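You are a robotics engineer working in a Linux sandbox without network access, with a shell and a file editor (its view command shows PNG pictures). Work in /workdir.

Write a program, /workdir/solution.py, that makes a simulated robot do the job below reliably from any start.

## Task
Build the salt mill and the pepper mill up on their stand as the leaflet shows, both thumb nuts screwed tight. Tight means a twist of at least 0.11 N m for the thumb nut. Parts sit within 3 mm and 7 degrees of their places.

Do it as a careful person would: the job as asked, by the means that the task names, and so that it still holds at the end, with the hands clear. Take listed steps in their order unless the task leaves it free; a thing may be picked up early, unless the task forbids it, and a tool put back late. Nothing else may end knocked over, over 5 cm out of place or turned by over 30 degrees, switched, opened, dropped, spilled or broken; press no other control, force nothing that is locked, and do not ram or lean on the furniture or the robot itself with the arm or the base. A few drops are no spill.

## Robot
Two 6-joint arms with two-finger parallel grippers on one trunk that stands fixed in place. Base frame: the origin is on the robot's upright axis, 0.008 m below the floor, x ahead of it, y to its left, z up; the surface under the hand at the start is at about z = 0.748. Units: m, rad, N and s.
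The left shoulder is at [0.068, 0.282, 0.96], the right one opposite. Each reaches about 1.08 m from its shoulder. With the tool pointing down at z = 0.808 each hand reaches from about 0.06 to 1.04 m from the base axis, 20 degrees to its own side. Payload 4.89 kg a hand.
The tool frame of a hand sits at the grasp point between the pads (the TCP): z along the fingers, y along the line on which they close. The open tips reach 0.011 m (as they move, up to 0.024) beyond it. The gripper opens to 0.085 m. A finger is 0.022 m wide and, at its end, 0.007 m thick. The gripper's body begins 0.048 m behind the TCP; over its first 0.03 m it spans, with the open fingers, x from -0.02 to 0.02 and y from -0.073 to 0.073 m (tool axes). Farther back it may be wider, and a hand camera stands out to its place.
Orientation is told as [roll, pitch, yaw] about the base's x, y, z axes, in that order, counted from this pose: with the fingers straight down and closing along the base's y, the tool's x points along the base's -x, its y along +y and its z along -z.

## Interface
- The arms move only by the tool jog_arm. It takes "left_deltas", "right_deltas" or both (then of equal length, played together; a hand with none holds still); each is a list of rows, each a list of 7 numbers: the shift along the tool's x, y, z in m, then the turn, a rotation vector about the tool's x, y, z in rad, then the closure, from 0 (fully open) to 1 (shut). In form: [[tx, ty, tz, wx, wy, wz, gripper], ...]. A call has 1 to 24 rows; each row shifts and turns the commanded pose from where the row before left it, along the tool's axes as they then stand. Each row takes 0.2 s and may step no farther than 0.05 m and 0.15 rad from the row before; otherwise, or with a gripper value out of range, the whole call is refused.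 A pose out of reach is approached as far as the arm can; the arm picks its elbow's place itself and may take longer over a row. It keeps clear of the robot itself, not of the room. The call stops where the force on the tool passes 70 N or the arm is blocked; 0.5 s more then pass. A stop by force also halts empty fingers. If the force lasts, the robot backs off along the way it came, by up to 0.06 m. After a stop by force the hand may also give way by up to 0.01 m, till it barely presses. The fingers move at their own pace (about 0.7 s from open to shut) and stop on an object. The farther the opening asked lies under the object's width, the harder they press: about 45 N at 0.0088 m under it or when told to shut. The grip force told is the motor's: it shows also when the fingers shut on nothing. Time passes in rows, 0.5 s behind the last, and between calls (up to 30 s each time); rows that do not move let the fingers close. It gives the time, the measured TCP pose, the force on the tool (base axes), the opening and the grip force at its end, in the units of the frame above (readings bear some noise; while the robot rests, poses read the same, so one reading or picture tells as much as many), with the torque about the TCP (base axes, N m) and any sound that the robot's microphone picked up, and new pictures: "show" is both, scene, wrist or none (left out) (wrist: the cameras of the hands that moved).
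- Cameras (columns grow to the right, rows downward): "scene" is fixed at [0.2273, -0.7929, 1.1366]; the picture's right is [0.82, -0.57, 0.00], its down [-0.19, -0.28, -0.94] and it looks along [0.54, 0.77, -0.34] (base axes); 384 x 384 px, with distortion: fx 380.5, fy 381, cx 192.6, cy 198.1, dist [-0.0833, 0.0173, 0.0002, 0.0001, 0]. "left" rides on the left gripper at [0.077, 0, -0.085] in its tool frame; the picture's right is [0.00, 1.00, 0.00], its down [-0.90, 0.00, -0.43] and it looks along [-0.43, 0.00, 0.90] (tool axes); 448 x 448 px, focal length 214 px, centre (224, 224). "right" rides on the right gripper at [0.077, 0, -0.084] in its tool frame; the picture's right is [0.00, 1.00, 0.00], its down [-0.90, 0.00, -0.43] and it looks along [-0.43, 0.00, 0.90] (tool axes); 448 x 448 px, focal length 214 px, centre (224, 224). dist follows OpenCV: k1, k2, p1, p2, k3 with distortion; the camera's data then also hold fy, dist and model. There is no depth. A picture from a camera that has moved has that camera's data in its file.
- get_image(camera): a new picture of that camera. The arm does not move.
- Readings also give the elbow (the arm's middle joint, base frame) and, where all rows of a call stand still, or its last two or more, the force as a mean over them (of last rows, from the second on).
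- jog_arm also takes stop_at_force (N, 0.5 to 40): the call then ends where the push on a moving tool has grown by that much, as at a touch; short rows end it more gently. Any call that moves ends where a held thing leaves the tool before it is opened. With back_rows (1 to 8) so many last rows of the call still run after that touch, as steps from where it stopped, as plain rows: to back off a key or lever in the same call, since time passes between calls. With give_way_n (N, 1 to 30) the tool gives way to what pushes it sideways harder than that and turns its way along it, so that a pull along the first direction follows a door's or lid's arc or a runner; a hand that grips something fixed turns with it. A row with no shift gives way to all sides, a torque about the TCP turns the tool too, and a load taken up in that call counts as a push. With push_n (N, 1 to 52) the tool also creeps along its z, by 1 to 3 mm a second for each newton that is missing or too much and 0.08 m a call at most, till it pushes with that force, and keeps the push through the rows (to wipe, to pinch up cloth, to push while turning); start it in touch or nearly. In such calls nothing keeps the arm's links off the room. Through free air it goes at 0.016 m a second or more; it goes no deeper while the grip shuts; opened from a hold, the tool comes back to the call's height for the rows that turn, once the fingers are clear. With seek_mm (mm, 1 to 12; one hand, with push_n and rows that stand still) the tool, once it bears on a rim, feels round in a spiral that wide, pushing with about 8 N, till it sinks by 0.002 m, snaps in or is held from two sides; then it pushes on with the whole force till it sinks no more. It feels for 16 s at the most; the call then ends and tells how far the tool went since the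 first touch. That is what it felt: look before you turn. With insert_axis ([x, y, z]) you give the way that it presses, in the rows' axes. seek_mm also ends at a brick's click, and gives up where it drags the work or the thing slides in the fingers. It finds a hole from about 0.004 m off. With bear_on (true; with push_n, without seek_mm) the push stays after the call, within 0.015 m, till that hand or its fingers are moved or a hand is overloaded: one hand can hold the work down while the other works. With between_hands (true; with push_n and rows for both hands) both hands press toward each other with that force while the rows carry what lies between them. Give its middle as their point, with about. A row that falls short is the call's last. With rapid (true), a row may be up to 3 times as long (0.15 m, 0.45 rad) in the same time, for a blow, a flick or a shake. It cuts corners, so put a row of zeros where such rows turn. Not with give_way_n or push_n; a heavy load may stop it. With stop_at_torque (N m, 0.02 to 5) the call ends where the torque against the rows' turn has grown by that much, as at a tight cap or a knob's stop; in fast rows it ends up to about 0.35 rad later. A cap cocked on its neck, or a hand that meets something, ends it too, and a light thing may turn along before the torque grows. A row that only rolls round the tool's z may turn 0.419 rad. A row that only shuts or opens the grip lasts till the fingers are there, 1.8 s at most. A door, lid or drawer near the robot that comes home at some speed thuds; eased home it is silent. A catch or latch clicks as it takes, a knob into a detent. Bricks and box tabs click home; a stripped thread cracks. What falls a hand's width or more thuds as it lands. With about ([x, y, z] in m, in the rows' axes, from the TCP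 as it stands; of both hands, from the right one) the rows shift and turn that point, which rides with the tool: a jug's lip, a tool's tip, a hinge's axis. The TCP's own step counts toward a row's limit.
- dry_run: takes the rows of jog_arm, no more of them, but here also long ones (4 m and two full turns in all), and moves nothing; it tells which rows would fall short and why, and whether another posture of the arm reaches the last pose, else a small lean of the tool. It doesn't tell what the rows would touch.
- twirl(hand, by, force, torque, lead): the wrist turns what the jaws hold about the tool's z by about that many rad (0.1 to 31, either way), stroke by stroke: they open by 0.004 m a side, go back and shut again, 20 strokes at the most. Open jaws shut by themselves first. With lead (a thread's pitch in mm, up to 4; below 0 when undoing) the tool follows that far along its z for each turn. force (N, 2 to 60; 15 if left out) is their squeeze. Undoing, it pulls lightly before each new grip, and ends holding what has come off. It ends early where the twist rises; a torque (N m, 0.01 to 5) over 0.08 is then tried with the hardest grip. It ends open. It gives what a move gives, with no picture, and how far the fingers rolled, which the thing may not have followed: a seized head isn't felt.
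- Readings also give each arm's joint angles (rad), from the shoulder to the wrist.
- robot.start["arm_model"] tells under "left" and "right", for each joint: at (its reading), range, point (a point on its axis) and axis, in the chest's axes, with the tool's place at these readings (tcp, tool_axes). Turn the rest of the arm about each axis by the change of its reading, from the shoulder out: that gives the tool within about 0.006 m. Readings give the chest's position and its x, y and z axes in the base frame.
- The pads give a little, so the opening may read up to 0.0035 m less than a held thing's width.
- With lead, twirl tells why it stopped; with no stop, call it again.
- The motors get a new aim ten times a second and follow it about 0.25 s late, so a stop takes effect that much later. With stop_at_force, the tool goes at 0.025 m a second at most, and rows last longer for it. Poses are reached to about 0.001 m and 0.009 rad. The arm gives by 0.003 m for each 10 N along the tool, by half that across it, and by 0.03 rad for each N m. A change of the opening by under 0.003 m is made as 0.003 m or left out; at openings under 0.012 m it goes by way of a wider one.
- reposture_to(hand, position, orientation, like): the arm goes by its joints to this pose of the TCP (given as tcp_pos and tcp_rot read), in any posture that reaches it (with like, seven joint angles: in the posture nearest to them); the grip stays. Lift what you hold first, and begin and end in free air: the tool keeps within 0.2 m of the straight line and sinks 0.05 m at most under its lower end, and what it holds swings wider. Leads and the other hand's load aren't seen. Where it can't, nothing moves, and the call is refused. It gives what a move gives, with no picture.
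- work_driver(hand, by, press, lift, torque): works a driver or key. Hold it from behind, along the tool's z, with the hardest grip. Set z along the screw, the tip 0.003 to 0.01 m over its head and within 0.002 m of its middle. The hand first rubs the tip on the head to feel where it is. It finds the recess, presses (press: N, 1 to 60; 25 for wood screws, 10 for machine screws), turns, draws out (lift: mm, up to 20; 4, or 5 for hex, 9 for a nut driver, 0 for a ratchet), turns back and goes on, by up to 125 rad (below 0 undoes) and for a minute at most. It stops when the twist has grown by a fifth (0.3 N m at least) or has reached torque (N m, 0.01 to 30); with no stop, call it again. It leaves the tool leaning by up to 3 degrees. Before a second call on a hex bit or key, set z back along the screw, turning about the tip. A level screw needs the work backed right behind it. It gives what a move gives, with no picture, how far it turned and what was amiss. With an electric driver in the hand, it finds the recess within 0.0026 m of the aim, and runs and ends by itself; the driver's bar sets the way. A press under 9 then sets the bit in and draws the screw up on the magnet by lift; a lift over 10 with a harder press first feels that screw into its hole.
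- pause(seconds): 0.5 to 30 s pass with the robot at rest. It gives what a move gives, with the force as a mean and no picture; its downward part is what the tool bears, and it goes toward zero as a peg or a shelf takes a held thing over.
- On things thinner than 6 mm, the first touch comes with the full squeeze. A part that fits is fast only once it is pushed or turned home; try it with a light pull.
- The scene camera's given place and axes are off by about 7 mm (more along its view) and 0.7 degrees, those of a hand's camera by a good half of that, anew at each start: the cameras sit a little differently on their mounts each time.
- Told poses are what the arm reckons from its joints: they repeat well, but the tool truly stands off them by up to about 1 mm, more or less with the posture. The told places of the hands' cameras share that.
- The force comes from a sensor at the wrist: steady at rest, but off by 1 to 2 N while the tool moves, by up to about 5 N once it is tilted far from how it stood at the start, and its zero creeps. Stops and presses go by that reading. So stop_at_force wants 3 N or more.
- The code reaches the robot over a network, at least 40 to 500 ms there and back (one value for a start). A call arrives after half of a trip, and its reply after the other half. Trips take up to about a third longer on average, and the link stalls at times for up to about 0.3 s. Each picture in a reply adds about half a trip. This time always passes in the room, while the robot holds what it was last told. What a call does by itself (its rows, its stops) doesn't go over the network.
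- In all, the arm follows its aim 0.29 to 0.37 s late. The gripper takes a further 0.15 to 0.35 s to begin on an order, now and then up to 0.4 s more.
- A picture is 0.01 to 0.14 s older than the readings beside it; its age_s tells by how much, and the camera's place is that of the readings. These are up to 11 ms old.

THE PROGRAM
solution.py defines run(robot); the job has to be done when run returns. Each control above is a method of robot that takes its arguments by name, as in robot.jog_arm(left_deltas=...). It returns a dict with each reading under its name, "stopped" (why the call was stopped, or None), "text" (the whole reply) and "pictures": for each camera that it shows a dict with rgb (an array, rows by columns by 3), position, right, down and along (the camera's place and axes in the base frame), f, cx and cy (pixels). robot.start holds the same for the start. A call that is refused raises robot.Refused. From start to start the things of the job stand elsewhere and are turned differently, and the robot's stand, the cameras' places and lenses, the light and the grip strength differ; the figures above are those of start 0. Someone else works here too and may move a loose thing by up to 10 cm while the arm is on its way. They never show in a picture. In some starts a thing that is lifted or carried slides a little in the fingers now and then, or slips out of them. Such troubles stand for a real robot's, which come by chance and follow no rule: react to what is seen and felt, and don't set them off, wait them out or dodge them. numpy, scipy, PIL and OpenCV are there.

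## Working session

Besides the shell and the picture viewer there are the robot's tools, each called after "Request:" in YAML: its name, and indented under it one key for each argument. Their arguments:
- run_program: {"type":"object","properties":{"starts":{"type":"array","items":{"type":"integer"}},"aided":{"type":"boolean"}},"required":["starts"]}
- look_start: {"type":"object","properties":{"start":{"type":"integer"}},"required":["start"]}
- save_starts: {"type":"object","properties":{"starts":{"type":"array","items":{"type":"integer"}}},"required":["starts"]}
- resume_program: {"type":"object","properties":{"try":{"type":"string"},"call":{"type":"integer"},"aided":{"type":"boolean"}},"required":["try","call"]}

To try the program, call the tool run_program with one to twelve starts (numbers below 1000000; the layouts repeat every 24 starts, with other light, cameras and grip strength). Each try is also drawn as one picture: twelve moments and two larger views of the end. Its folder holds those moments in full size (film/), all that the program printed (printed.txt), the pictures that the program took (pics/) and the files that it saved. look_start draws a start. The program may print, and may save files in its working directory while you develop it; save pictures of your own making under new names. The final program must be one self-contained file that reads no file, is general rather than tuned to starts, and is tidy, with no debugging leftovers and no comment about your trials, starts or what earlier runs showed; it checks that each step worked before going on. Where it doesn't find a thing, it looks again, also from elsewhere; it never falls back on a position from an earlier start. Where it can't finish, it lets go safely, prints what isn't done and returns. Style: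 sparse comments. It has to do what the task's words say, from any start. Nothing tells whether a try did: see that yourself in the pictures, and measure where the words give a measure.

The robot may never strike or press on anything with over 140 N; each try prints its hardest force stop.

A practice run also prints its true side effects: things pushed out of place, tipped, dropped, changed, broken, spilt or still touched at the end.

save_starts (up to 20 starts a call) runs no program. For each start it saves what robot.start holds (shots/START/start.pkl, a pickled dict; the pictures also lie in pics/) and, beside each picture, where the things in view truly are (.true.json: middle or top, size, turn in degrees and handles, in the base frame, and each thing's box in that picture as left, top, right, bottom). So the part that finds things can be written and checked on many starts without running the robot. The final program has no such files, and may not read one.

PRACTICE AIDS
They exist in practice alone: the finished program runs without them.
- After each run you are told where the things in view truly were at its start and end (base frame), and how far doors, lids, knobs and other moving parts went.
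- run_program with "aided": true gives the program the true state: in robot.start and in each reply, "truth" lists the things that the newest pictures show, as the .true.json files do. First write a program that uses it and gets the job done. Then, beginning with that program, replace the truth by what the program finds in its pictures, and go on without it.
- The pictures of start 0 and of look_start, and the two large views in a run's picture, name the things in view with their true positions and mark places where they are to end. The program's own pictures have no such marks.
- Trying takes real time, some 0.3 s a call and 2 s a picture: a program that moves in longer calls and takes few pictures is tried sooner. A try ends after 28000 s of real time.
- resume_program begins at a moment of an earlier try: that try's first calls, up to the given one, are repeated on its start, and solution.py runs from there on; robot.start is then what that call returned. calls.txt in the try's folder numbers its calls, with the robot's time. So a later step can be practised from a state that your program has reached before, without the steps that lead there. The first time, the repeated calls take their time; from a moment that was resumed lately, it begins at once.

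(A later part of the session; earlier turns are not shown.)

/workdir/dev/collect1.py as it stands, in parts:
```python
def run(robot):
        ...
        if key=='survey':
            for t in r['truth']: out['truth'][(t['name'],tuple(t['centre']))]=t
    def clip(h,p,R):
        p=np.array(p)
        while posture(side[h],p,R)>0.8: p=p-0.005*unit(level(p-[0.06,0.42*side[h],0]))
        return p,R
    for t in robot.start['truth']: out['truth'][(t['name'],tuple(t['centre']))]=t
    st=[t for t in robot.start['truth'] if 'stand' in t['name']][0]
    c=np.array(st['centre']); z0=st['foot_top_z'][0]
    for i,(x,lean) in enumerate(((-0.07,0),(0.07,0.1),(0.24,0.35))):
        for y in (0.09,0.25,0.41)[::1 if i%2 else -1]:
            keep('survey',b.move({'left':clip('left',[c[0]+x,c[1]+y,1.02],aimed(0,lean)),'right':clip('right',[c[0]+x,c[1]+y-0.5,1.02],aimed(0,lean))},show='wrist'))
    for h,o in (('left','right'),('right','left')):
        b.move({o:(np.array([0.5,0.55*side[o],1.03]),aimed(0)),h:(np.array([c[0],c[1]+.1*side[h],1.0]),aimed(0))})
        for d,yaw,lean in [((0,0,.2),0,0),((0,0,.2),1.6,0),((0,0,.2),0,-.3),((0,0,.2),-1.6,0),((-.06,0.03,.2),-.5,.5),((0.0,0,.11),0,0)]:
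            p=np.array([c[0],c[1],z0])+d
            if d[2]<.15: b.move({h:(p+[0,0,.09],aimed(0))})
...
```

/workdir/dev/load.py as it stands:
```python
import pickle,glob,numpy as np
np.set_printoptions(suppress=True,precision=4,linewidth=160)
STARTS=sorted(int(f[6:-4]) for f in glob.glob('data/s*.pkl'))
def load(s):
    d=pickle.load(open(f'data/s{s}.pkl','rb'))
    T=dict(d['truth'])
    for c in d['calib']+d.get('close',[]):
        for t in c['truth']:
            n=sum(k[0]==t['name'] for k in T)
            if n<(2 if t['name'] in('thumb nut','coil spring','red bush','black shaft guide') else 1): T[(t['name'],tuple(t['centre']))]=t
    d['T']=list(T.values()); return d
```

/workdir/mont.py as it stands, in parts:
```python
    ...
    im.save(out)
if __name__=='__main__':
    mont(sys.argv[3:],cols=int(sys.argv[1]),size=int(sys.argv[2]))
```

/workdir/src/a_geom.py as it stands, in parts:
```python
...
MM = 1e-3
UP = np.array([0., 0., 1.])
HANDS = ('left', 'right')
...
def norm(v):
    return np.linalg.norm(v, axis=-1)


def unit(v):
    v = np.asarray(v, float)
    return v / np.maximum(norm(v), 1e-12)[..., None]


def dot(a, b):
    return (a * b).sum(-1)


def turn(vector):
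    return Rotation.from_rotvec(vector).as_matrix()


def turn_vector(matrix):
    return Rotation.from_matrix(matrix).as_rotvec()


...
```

View /workdir/m.png

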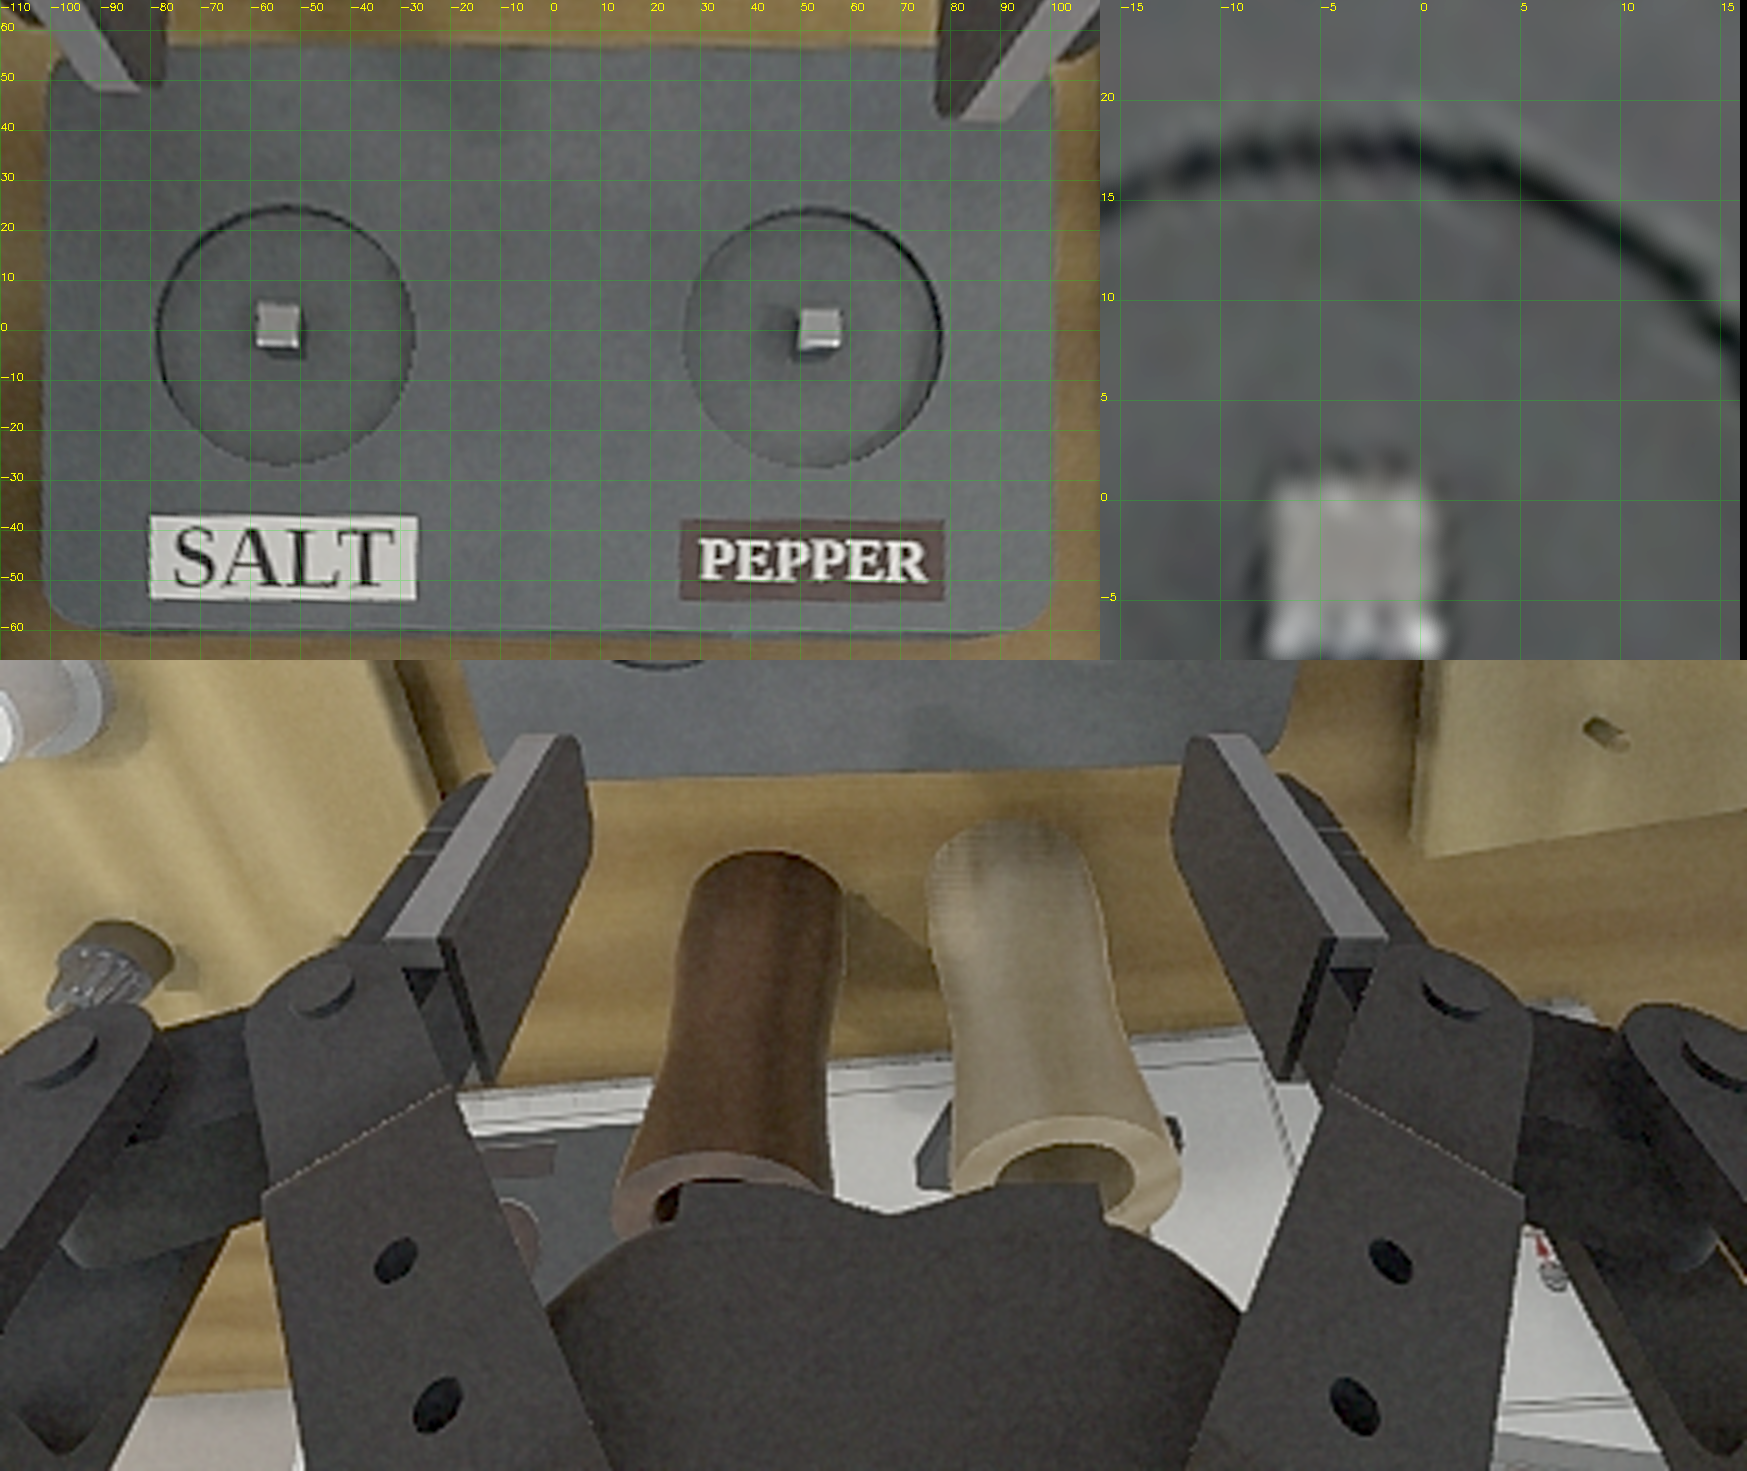

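```bash
cd /workdir
cat > src/b_view.py <<'E'
# ---------------------------------------------------------------- gripper

FULL_OPEN = .0853
LENS = np.array([.077, 0., -.085])


def tip_reach(width):
    """How far the finger tips stand beyond the TCP at this opening."""
    return np.sqrt(.0571 ** 2 - (width / 2 - .0049) ** 2) - .0325


def gripper_blocks(width):
    """Corner points of the convex blocks that make up the gripper, in tool axes."""
    h, tip = width / 2 / MM, tip_reach(width) / MM
    bend = .59 - np.arcsin((h - 4.9) / 57.1)
    knee = (30.6 + 33 * np.cos(bend), -83 + 33 * np.sin(bend))
    inner, outer = (h + 8, tip - 44), (h + 25, tip - 50)

    def bar(*ends):
        return [(y + 6.5 * np.cos(a), z + 6.5 * np.sin(a))
                for y, z in ends for a in np.arange(8) * np.pi / 4]

    shapes = [(11, [(y, z) for y in (h, h + 7) for z in (tip - 2, tip - 38)]),
              (8, [(y, z) for y in (h + 7, h + 14) for z in (tip - 7, tip - 45)]),
              (19, bar((12.7, -77), inner)), (9, bar(inner, outer)), (14, bar(outer, knee)),
              (15, [(0, -49), (18, -49), (32, -62), (42, -84), (0, -84)])]
    return [np.array([(x, side * y, z) for x in (-half, half) for y, z in shape]) * MM
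            for half, shape in shapes for side in (-1, 1)]


# ---------------------------------------------------------------- pictures

def sample(image, uv):
    flat = np.asarray(uv, np.float32).reshape(-1, uv.shape[-2], 2)
    out = cv2.remap(image, flat, None, cv2.INTER_LINEAR, borderMode=cv2.BORDER_REPLICATE)
    return out.reshape(uv.shape[:-1] + image.shape[2:])


def blur(image, sigma):
    return cv2.GaussianBlur(image, (0, 0), sigma)


def stress_hue(change, colour):
    """Weighs a change of hue more than one of shade."""
    along = colour / (norm(colour)[..., None] + 1e-3)
    return 2.5 * change - 1.5 * dot(change, along)[..., None] * along


class Mount:
    """How a hand camera truly sits against its told place, in its own axes."""

    def __init__(self):
        self.shift, self.twist, self.grey = np.zeros(3), np.zeros(3), np.ones(3)


class View:
    """A hand camera's picture with the pose of the hand that took it."""

    def __init__(self, picture, mount, tcp, tool, width):
        self.rgb, self.mount = np.asarray(picture['rgb']), mount
        self.tcp, self.tool, self.width = tcp, tool, width
        self.f, self.middle = picture['f'], np.array([picture['cx'], picture['cy']]) - .5
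        self.told_place = np.array(picture['position'], float)
        self.told_axes = turn(turn_vector(np.array([picture[k] for k in ('right', 'down', 'along')]).T))
        self.image = blur(self.rgb.astype(np.float32), .6)
        self.grains = {}
        self.update()

    def update(self):
        self.place = self.told_place + self.told_axes @ self.mount.shift
        self.axes = self.told_axes @ turn(self.mount.twist)
        self.hand = self.cover([self.tcp + b @ self.tool.T for b in gripper_blocks(self.width)], 2)
        self.hidden = self.hand

    def project(self, points):
        local = (points - self.place) @ self.axes
        return self.middle + self.f * local[..., :2] / np.maximum(local[..., 2:], .005)

    def ray(self, uv):
        flat = (np.asarray(uv, float) - self.middle) / self.f
        return unit(np.concatenate([flat, np.ones_like(flat[..., :1])], -1) @ self.axes.T)

    def cover(self, blocks, margin=0):
        mask = np.zeros(self.rgb.shape[:2], np.uint8)
        for block in blocks:
            hull = cv2.convexHull(np.round(self.project(block) * 4).astype(np.int32))
            cv2.fillConvexPoly(mask, hull, 1, shift=2)
        return cv2.dilate(mask, np.ones((2 * margin + 1,) * 2, np.uint8)) > 0

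    def shows(self, uv):
        size = np.array(self.rgb.shape[1::-1])
        at = np.clip(np.round(uv), 0, size - 1).astype(int)
        return ((at > 1) & (at < size - 2)).all(-1) & ~self.hidden[at[..., 1], at[..., 0]]

    def tint(self, uv):
        """Log brightness, warmth (red over blue) and redness (red over green)."""
        c = np.log(sample(self.image, uv) / self.mount.grey + 6)
        return np.stack([c.mean(-1), c[..., 0] - c[..., 2], c[..., 0] - c[..., 1]], -1)

    def grain(self, sigma=0):
        """Edge direction per pixel as a doubled angle; its length nears 1 on clear edges."""
        if sigma not in self.grains:
            if sigma:
                self.grains[sigma] = blur(self.grain(), sigma) * np.float32(np.hypot(1, sigma / 1.5))
            else:
                soft = blur(self.image, .5)
                dy, dx = (stress_hue(d, soft) for d in np.gradient(soft, axis=(0, 1)))
                xx, yy, xy = dot(dx, dx), dot(dy, dy), dot(dx, dy)
                floor = (3.5 + .035 * norm(soft)) ** 2
                self.grains[0] = np.stack([xx - yy, 2 * xy], -1) / (xx + yy + floor)[..., None]
        return self.grains[sigma]

    def trace(self, points, tangents):
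        uv = self.project(points)
        along = unit(self.project(points + tangents * 1e-4) - uv)
        return uv, np.stack([along[..., 1], -along[..., 0]], -1)

    def agreement(self, points, tangents, sigma=0):
        """How well the picture's edges run along these, and which of them are in sight."""
        uv, normal = self.trace(points, tangents)
        return dot(sample(self.grain(sigma), uv), doubled(normal)), self.shows(uv)

    def match(self, points, tangents, reach, spread=1.):
        """Nearest clear edges: pixels per metre of each point, offset in pixels, trust."""
        uv, normal = self.trace(points, tangents)
        steps = np.arange(-reach - 1.5, reach + 1.51, .5)
        line = uv[:, None] + steps[:, None] * normal[:, None]
        aside = spread * normal[:, None, ::-1] * [1, -1]
        strip = sum(sample(self.image, line + k * aside) for k in (-1.5, -.5, .5, 1.5)) / 4
        edge = norm(stress_hue(strip[:, 2:] - strip[:, :-2], strip[:, 1:-1]))
        edge /= 3.5 + .035 * norm(strip.mean(1))[:, None]
        before, here, after = edge[:, :-2], edge[:, 1:-1], edge[:, 2:]
        merit = here * (here >= before) * (here > after) / (here + 3)
        best = np.argmax(merit * np.exp(-(steps[2:-2] / reach) ** 2), 1)
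        at = np.arange(len(uv)), best
        a, b, c = before[at], here[at], after[at]
        offset = steps[2:-2][best] + np.clip(.25 * (c - a) / np.maximum(2 * b - a - c, 1e-6), -.5, .5)
        trust = (merit[at] > 0) * b * b / (b * b + 1) * self.shows(uv + offset[:, None] * normal)
        depth = np.maximum((points - self.place) @ self.axes[:, 2], .005)
        slope = np.c_[self.f * normal, -dot(normal, uv - self.middle)] @ self.axes.T
        return slope / depth[:, None], offset, trust * self.shows(uv)


def doubled(normal):
    x, y = normal[..., 0], normal[..., 1]
    return np.stack([x * x - y * y, 2 * x * y], -1)


def robust_step(rows, offsets, trust, stiffness, strain, tolerance):
    """Least squares that shrugs off outliers; each unknown is also drawn back by its strain."""
    step, prior = np.zeros(rows.shape[1]), np.square(stiffness)
    for widen in (4, 2, 1, 1):
        weight = trust / (1 + ((offsets - rows @ step) / (widen * tolerance)) ** 2) ** 2
        weighted = rows.T * weight
        step = np.linalg.solve(weighted @ rows + np.diag(prior), weighted @ offsets - prior * strain)
    return step


def dashes(lines, spacing):
    """Points and tangents along straight lines."""
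    points, tangents = [], []
    for a, b in np.array(lines, float):
        n = max(1, round(norm(b - a) / spacing))
        points += [a + (b - a) * (i + .5) / n for i in range(n)]
        tangents += [unit(b - a)] * n
    return np.array(points), np.array(tangents)


def frame_lines(x, y, half_x, half_y, z, cut):
    """A level rectangle's sides, anticlockwise, less their ends."""
    a, b = half_x - cut, half_y - cut
    sides = [(-a, -half_y, a, -half_y), (half_x, -b, half_x, b),
             (a, half_y, -a, half_y), (-half_x, b, -half_x, -b)]
    return [[(x + s[0], y + s[1], z), (x + s[2], y + s[3], z)] for s in sides]


E
cat > dev/cal0.py <<'E'
import sys; sys.path.insert(0,'dev')
from load import *
exec(open('src/a_geom.py').read()+open('src/b_view.py').read())
G=dict(L=95,W=55,lx=50,ly=-42,lw=25,lh=7.5,lz=0.3,px=50,pw=3.8,pz=5.,H=20)
def model(G):
    top=dashes(frame_lines(0,0,G['L'],G['W'],0,15),6); bot=dashes(frame_lines(0,0,G['L'],G['W'],-G['H'],15),12)
    lab=dashes(sum([frame_lines(s*G['lx'],G['ly'],G['lw'],G['lh'],G['lz'],2) for s in (-1,1)],[]),3.8)
    peg=dashes(sum([frame_lines(s*G['px'],0,G['pw'],G['pw'],G['pz'],2) for s in (-1,1)],[]),2)
    A=[top,bot,lab,peg]
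    return np.vstack([a[0] for a in A])*MM,np.vstack([a[1] for a in A]),np.concatenate([[i]*len(a[0]) for i,a in enumerate(A)])
def calib(d,verbose=False):
    M={h:Mount() for h in HANDS}
    V=[View(c,M[c['hand']],*c['tcp'],c['width']) for c in d['calib']+d['survey']]
    hs=[HANDS.index(c['hand']) for c in d['calib']+d['survey']]
    t=[t for t in d['T'] if 'stand' in t['name']][0]
    s=t['size'][0]/.19; pos=np.array([*t['centre'][:2],t['foot_top_z'][0]+.02*s]); yaw=np.radians(t['yaw']); p0=pos.copy(); s0=s
    P,T,K=model(G); keys=[k for k in G if k!='lx']
    D=[(model({**G,k:G[k]+.01})[0]-P)/.01 for k in keys]
    n=5+18+6*len(V)+len(keys); x=np.zeros(n)
    stiff=np.r_[[1]*5,([100]*3+[50]*3+[700]*3)*2,([2000]*3+[600]*3)*len(V),[.1]*len(keys)]
    for reach in (10,8,6,4,3,2,2,2):
        rows=[];off=[];tr=[];kk=[]
        Rz=turn(UP*yaw); W=pos+s*P@Rz.T; Tw=T@Rz.T; out=np.cross(Tw,UP)
        for i,(v,h) in enumerate(zip(V,hs)):
            face=dot(out,unit(v.place-W)); use=np.where(K==0,face<-.02,np.where(K==1,face>.05,reach<5))
            nu=x[23+6*i:29+6*i]; Wv=W-x[11+9*h:14+9*h]-nu[:3]-np.cross(nu[3:],W-v.place)
            g,o,w=v.match(Wv,Tw,reach); J=np.zeros((len(W),n))
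            J[:,:3]=g;J[:,3]=dot(g,np.cross(UP,W-pos));J[:,4]=dot(g,W-pos)
            r=-np.cross(W-v.place,g)
            J[:,5+9*h:14+9*h]=np.c_[-g@v.axes,r@v.axes,-g]; J[:,23+6*i:29+6*i]=np.c_[-g,r]
            if reach<3: J[:,-len(keys):]=np.stack([dot(g,s*a@Rz.T) for a in D],1)
            rows.append(J);off.append(o);tr.append(w*use);kk.append(K)
        rows,off,tr,kk=np.vstack(rows),np.concatenate(off),np.concatenate(tr),np.concatenate(kk)
        x[:5]=0;x[-len(keys):]=0
        st=robust_step(rows,off,tr,stiff,x,reach/3); x+=st
        pos=pos+st[:3];yaw+=st[3];s*=1+st[4]
        for h in range(2): M[HANDS[h]].shift=x[5+9*h:8+9*h].copy(); M[HANDS[h]].twist=x[8+9*h:11+9*h].copy()
        for v in V: v.update()
    res=off-rows@st
    if verbose:
        np.set_printoptions(precision=2)
        print((pos-p0)*1e3,round(s/s0,4),round(np.degrees(yaw)-t['yaw'],1),x[5:23]*1e3,'nu',x[23:-len(keys)].reshape(-1,6).std(0)*1e3,'res',np.array([np.median(abs(res[(tr>.3)&(kk==k)])) for k in range(4)]))
    return M,V,(pos,yaw,s),dict(zip(keys,x[-len(keys):]))
if __name__=='__main__':
    A=[];C={}
    for s in STARTS:
        M,V,st,g=calib(load(s),True); A.append(g); C[s]=({h:(m.shift,m.twist) for h,m in M.items()},st)
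    print({k:(round(G[k]+np.mean([a[k] for a in A]),2),round(np.std([a[k] for a in A]),2)) for k in A[0]})
    pickle.dump(C,open('data/cal0.pk','wb'))
E
time python3 dev/cal0.py | sed 's/np.float64//g'
```

```text
[-0.64 -0.77  0.4 ] 0.9917 -0.3 [ 1.19  0.13  2.34  5.55  0.24  4.08  0.11  0.02 -0.22 -1.25  0.94 -0.64 -1.93  1.08  0.49 -0.11 -0.02  0.22] nu [0.07 0.05 0.09 0.26 0.23 0.12] res [0.11 0.14 0.18 0.21]
[ 0.14 -0.05  0.35] 0.9871 -0.2 [-1.59 -2.61 -0.09 -5.74 -2.03  6.98 -0.31 -0.1   0.03  0.7  -1.5  -3.58 -1.6  -8.08 -0.57  0.31  0.1  -0.03] nu [0.04 0.05 0.06 0.21 0.16 0.12] res [0.11 0.13 0.14 0.16]
[-0.97  0.04 -0.06] 0.9866 0.4 [ 2.2   0.72  4.31  0.74 -7.65  1.72  0.02 -0.24 -0.03  3.1  -2.44 -3.33 -6.55 -1.37  1.44 -0.02  0.24  0.03] nu [0.06 0.06 0.07 0.23 0.2  0.13] res [0.09 0.13 0.21 0.18]
[-0.11  0.16  0.21] 0.9896 -0.4 [-2.32  0.67  5.63 -1.71 -2.42  3.44 -0.28 -0.3  -0.15  0.68  5.04 -1.99 -1.63 -3.04 -4.61  0.28  0.3   0.15] nu [0.05 0.05 0.08 0.24 0.22 0.12] res [0.1  0.23 0.23 0.18]
[-0.3   1.26  0.61] 0.9894 0.2 [-5.76 -3.66  7.04 -1.53 -0.92 -2.   -0.32  0.38  0.    2.03 -1.47  1.28 -2.64 -8.53 -7.01  0.32 -0.38 -0.  ] nu [0.05 0.06 0.07 0.25 0.21 0.18] res [0.07 0.07 0.1  0.14]
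[-1.38  0.15 -0.41] 0.9853 -0.3 [-0.38 -2.76 -5.05 -2.62 -2.14  2.86 -0.02 -0.48  0.21 -0.32  0.75  0.84  3.42 -1.81 -2.66  0.02  0.48 -0.21] nu [0.05 0.07 0.06 0.26 0.18 0.37] res [0.09 0.1  0.11 0.14]
[-0.62  0.21 -0.43] 0.9854 -0.3 [-2.72 -1.58 -1.86  3.8  -4.12 -0.61 -0.48  0.08 -0.43  1.02 -2.14 -6.44 -2.61 10.47 -9.29  0.48 -0.08  0.43] nu [0.05 0.05 0.09 0.2  0.24 0.16] res [0.09 0.17 0.23 0.15]
[-0.27 -0.09 -0.26] 0.9902 0.5 [ -1.06   6.01   6.87   2.82   6.33   6.8   -0.02   0.02   0.01   0.87  -0.24 -12.87   3.36   2.48  -3.37   0.02  -0.02  -0.01] nu [0.05 0.06 0.06 0.22 0.23 0.14] res [0.07 0.15 0.19 0.2 ]
[-0.15 -0.38  0.39] 0.9901 0.2 [ 0.04  0.3  -1.09 -1.88 -0.25  2.04 -0.07 -0.15  0.    5.45 -3.49 -7.08 -4.51  2.49  2.97  0.07  0.15 -0.  ] nu [0.06 0.04 0.04 0.17 0.18 0.14] res [0.13 0.25 0.2  0.16]
[-0.41 -0.87 -0.84] 0.9869 0.5 [-0.1  -1.3   1.64  5.72 -7.   -1.64  0.14 -0.04  0.43  6.32 -3.53  1.94 -0.28 -0.42 -5.13 -0.14  0.04 -0.43] nu [0.07 0.07 0.09 0.34 0.28 0.22] res [0.13 0.18 0.22 0.18]
[-0.52 -0.66  0.42] 0.9913 0.2 [-1.13  2.37 -3.52 -6.83  8.36  0.32 -0.03 -0.03 -0.31 -3.04  1.05 -2.63  3.22  5.62  9.17  0.03  0.03  0.31] nu [0.07 0.06 0.08 0.24 0.22 0.16] res [0.12 0.15 0.15 0.18]
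[ 0.23 -0.3   1.36] 0.9831 -0.2 [-1.51 -4.45  6.5  -4.88  1.96  2.51 -0.25  0.06 -0.05  0.66  1.98 -0.3  -0.83  1.4  -3.15  0.25 -0.06  0.05] nu [0.19 0.26 0.15 1.18 0.64 0.69] res [0.15 0.37 0.27 0.19]
{'L': ((96.18), (0.15)), 'W': ((55.74), (0.13)), 'ly': ((-42.21), (0.07)), 'lw': ((25.18), (0.08)), 'lh': ((7.92), (0.12)), 'lz': ((0.92), (0.17)), 'px': ((50.0), (0.04)), 'pw': ((3.91), (0.09)), 'pz': ((4.88), (0.15)), 'H': ((16.13), (0.46))}
real	0m8.780s
user	0m16.606s
sys	0m0.404s
```

```bash
cd /workdir; sed -i 's/^G=dict.*/G=dict(L=95,W=55.05,lx=49.4,ly=-41.7,lw=24.87,lh=7.82,lz=0.9,px=49.4,pw=3.86,pz=4.8,H=16)/' dev/cal0.py; export OMP_NUM_THREADS=1; python3 dev/cal0.py | sed 's/np.float64//g' | cut -c1-250 | tail -4
python3 - <<'E'
import sys; sys.path.insert(0,'dev')
from cal0 import *
C=pickle.load(open('data/cal0.pk','rb'))
ppm=7
Y,Z=np.meshgrid(np.arange(0,80,1/ppm),np.arange(20,-80,-1/ppm))
acc={x:0 for x in (11,-11,19)};n=0
for s in STARTS:
    d=load(s)
    for h in HANDS:
        m=Mount(); m.shift,m.twist=C[s][0][h]
        for c in d['survey']:
            if c['hand']!=h: continue
            v=View(c,m,*c['tcp'],c['width']); n+=2
            for x in acc:
                for sg in (-1,1):
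                    acc[x]=acc[x]+sample(v.rgb.astype(np.float32),v.project(v.tcp+np.stack([x+0*Y,sg*Y,Z],-1)*MM@v.tool.T))
o=[]
for x in acc:
    im=(255*(acc[x]/n/255)**.55).astype(np.uint8)[:,:,::-1].copy(); ov=im.copy()
    for a in range(0,80,5): cv2.line(ov,(a*ppm,0),(a*ppm,999),(0,255,0))
    for a in range(20,-80,-5): cv2.line(ov,(0,(20-a)*ppm),(999,(20-a)*ppm),(0,255,0))
    im=cv2.addWeighted(im,.85,ov,.15,0)
    for a in range(0,80,5): cv2.putText(im,str(a),(a*ppm,10),0,.35,(0,255,255))
    for a in range(20,-80,-5): cv2.putText(im,str(a),(0,(20-a)*ppm),0,.35,(0,255,255))
    o.append(im)
cv2.imwrite('m.png',np.hstack(o))
E
```

```text
[-0.41 -0.87 -0.87] 0.9991 0.5 [-0.1  -1.38  1.66  5.54 -6.99 -1.64  0.15 -0.04  0.44  6.32 -3.55  1.95 -0.33 -0.41 -5.11 -0.15  0.04 -0.44] nu [0.07 0.07 0.08 0.34 0.27 0.21] res [0.13 0.19 0.21 0.18]
[-0.53 -0.65  0.37] 1.0032 0.2 [-1.14  2.35 -3.49 -6.8   8.43  0.32 -0.03 -0.04 -0.33 -2.99  1.   -2.59  3.15  5.47  9.1   0.03  0.04  0.33] nu [0.07 0.06 0.08 0.22 0.21 0.17] res [0.12 0.1  0.14 0.19]
[ 0.24 -0.28  1.15] 0.9956 -0.2 [-1.09 -4.35  6.43 -4.21  0.27  2.71 -0.25  0.06 -0.02  1.06  1.89 -0.38 -0.81 -0.09 -3.14  0.25 -0.06  0.02] nu [0.14 0.19 0.12 0.86 0.47 0.53] res [0.14 0.37 0.27 0.18]
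{'L': ((95.04), (0.14)), 'W': ((55.08), (0.14)), 'ly': ((-41.71), (0.07)), 'lw': ((24.89), (0.09)), 'lh': ((7.83), (0.13)), 'lz': ((0.96), (0.17)), 'px': ((49.4), (0.05)), 'pw': ((3.87), (0.09)), 'pz': ((4.82), (0.15)), 'H': ((15.96), (0.43))}
```

View /workdir/m.png

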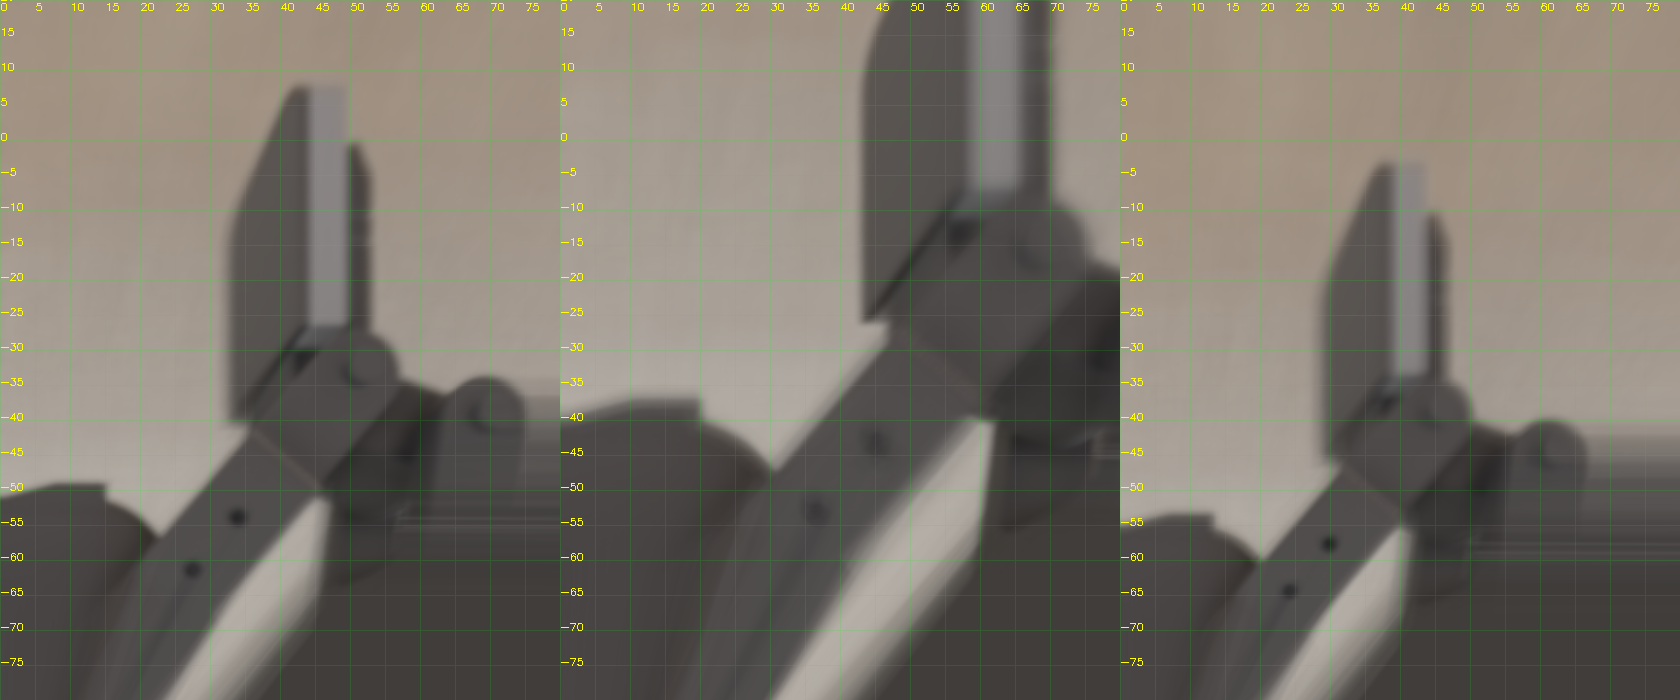

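```bash
cd /workdir; export OMP_NUM_THREADS=1; python3 - <<'E'
import sys; sys.path.insert(0,'dev')
from cal0 import *
import warnings; warnings.simplefilter('ignore')
C=pickle.load(open('data/cal0.pk','rb'))
o=[]
for s in (9,11,12,15,21,22):
    d=load(s); M={h:Mount() for h in HANDS}
    for h in HANDS: M[h].shift,M[h].twist=C[s][0][h]
    V=[View(c,M[c['hand']],*c['tcp'],c['width']) for c in d['survey']]
    pos=C[s][1][0]
    X,Y=np.meshgrid(np.arange(.5,-.36,-.0015),np.arange(.7,-.7,-.0015),indexing='ij')
    P=pos+np.stack([X,Y,0*X-.012],-1)
    A=[]
    for v in V:
        uv=v.project(P); a=sample(v.image,uv); a[~v.shows(uv)]=np.nan; A.append(a)
    o.append(np.nan_to_num(np.nanmedian(A,0)).astype(np.uint8)[:,:,::-1])
cv2.imwrite('m.png',np.vstack([np.hstack(o[i:i+2]) for i in (0,2,4)]))
E
```

```text
(no output)
```

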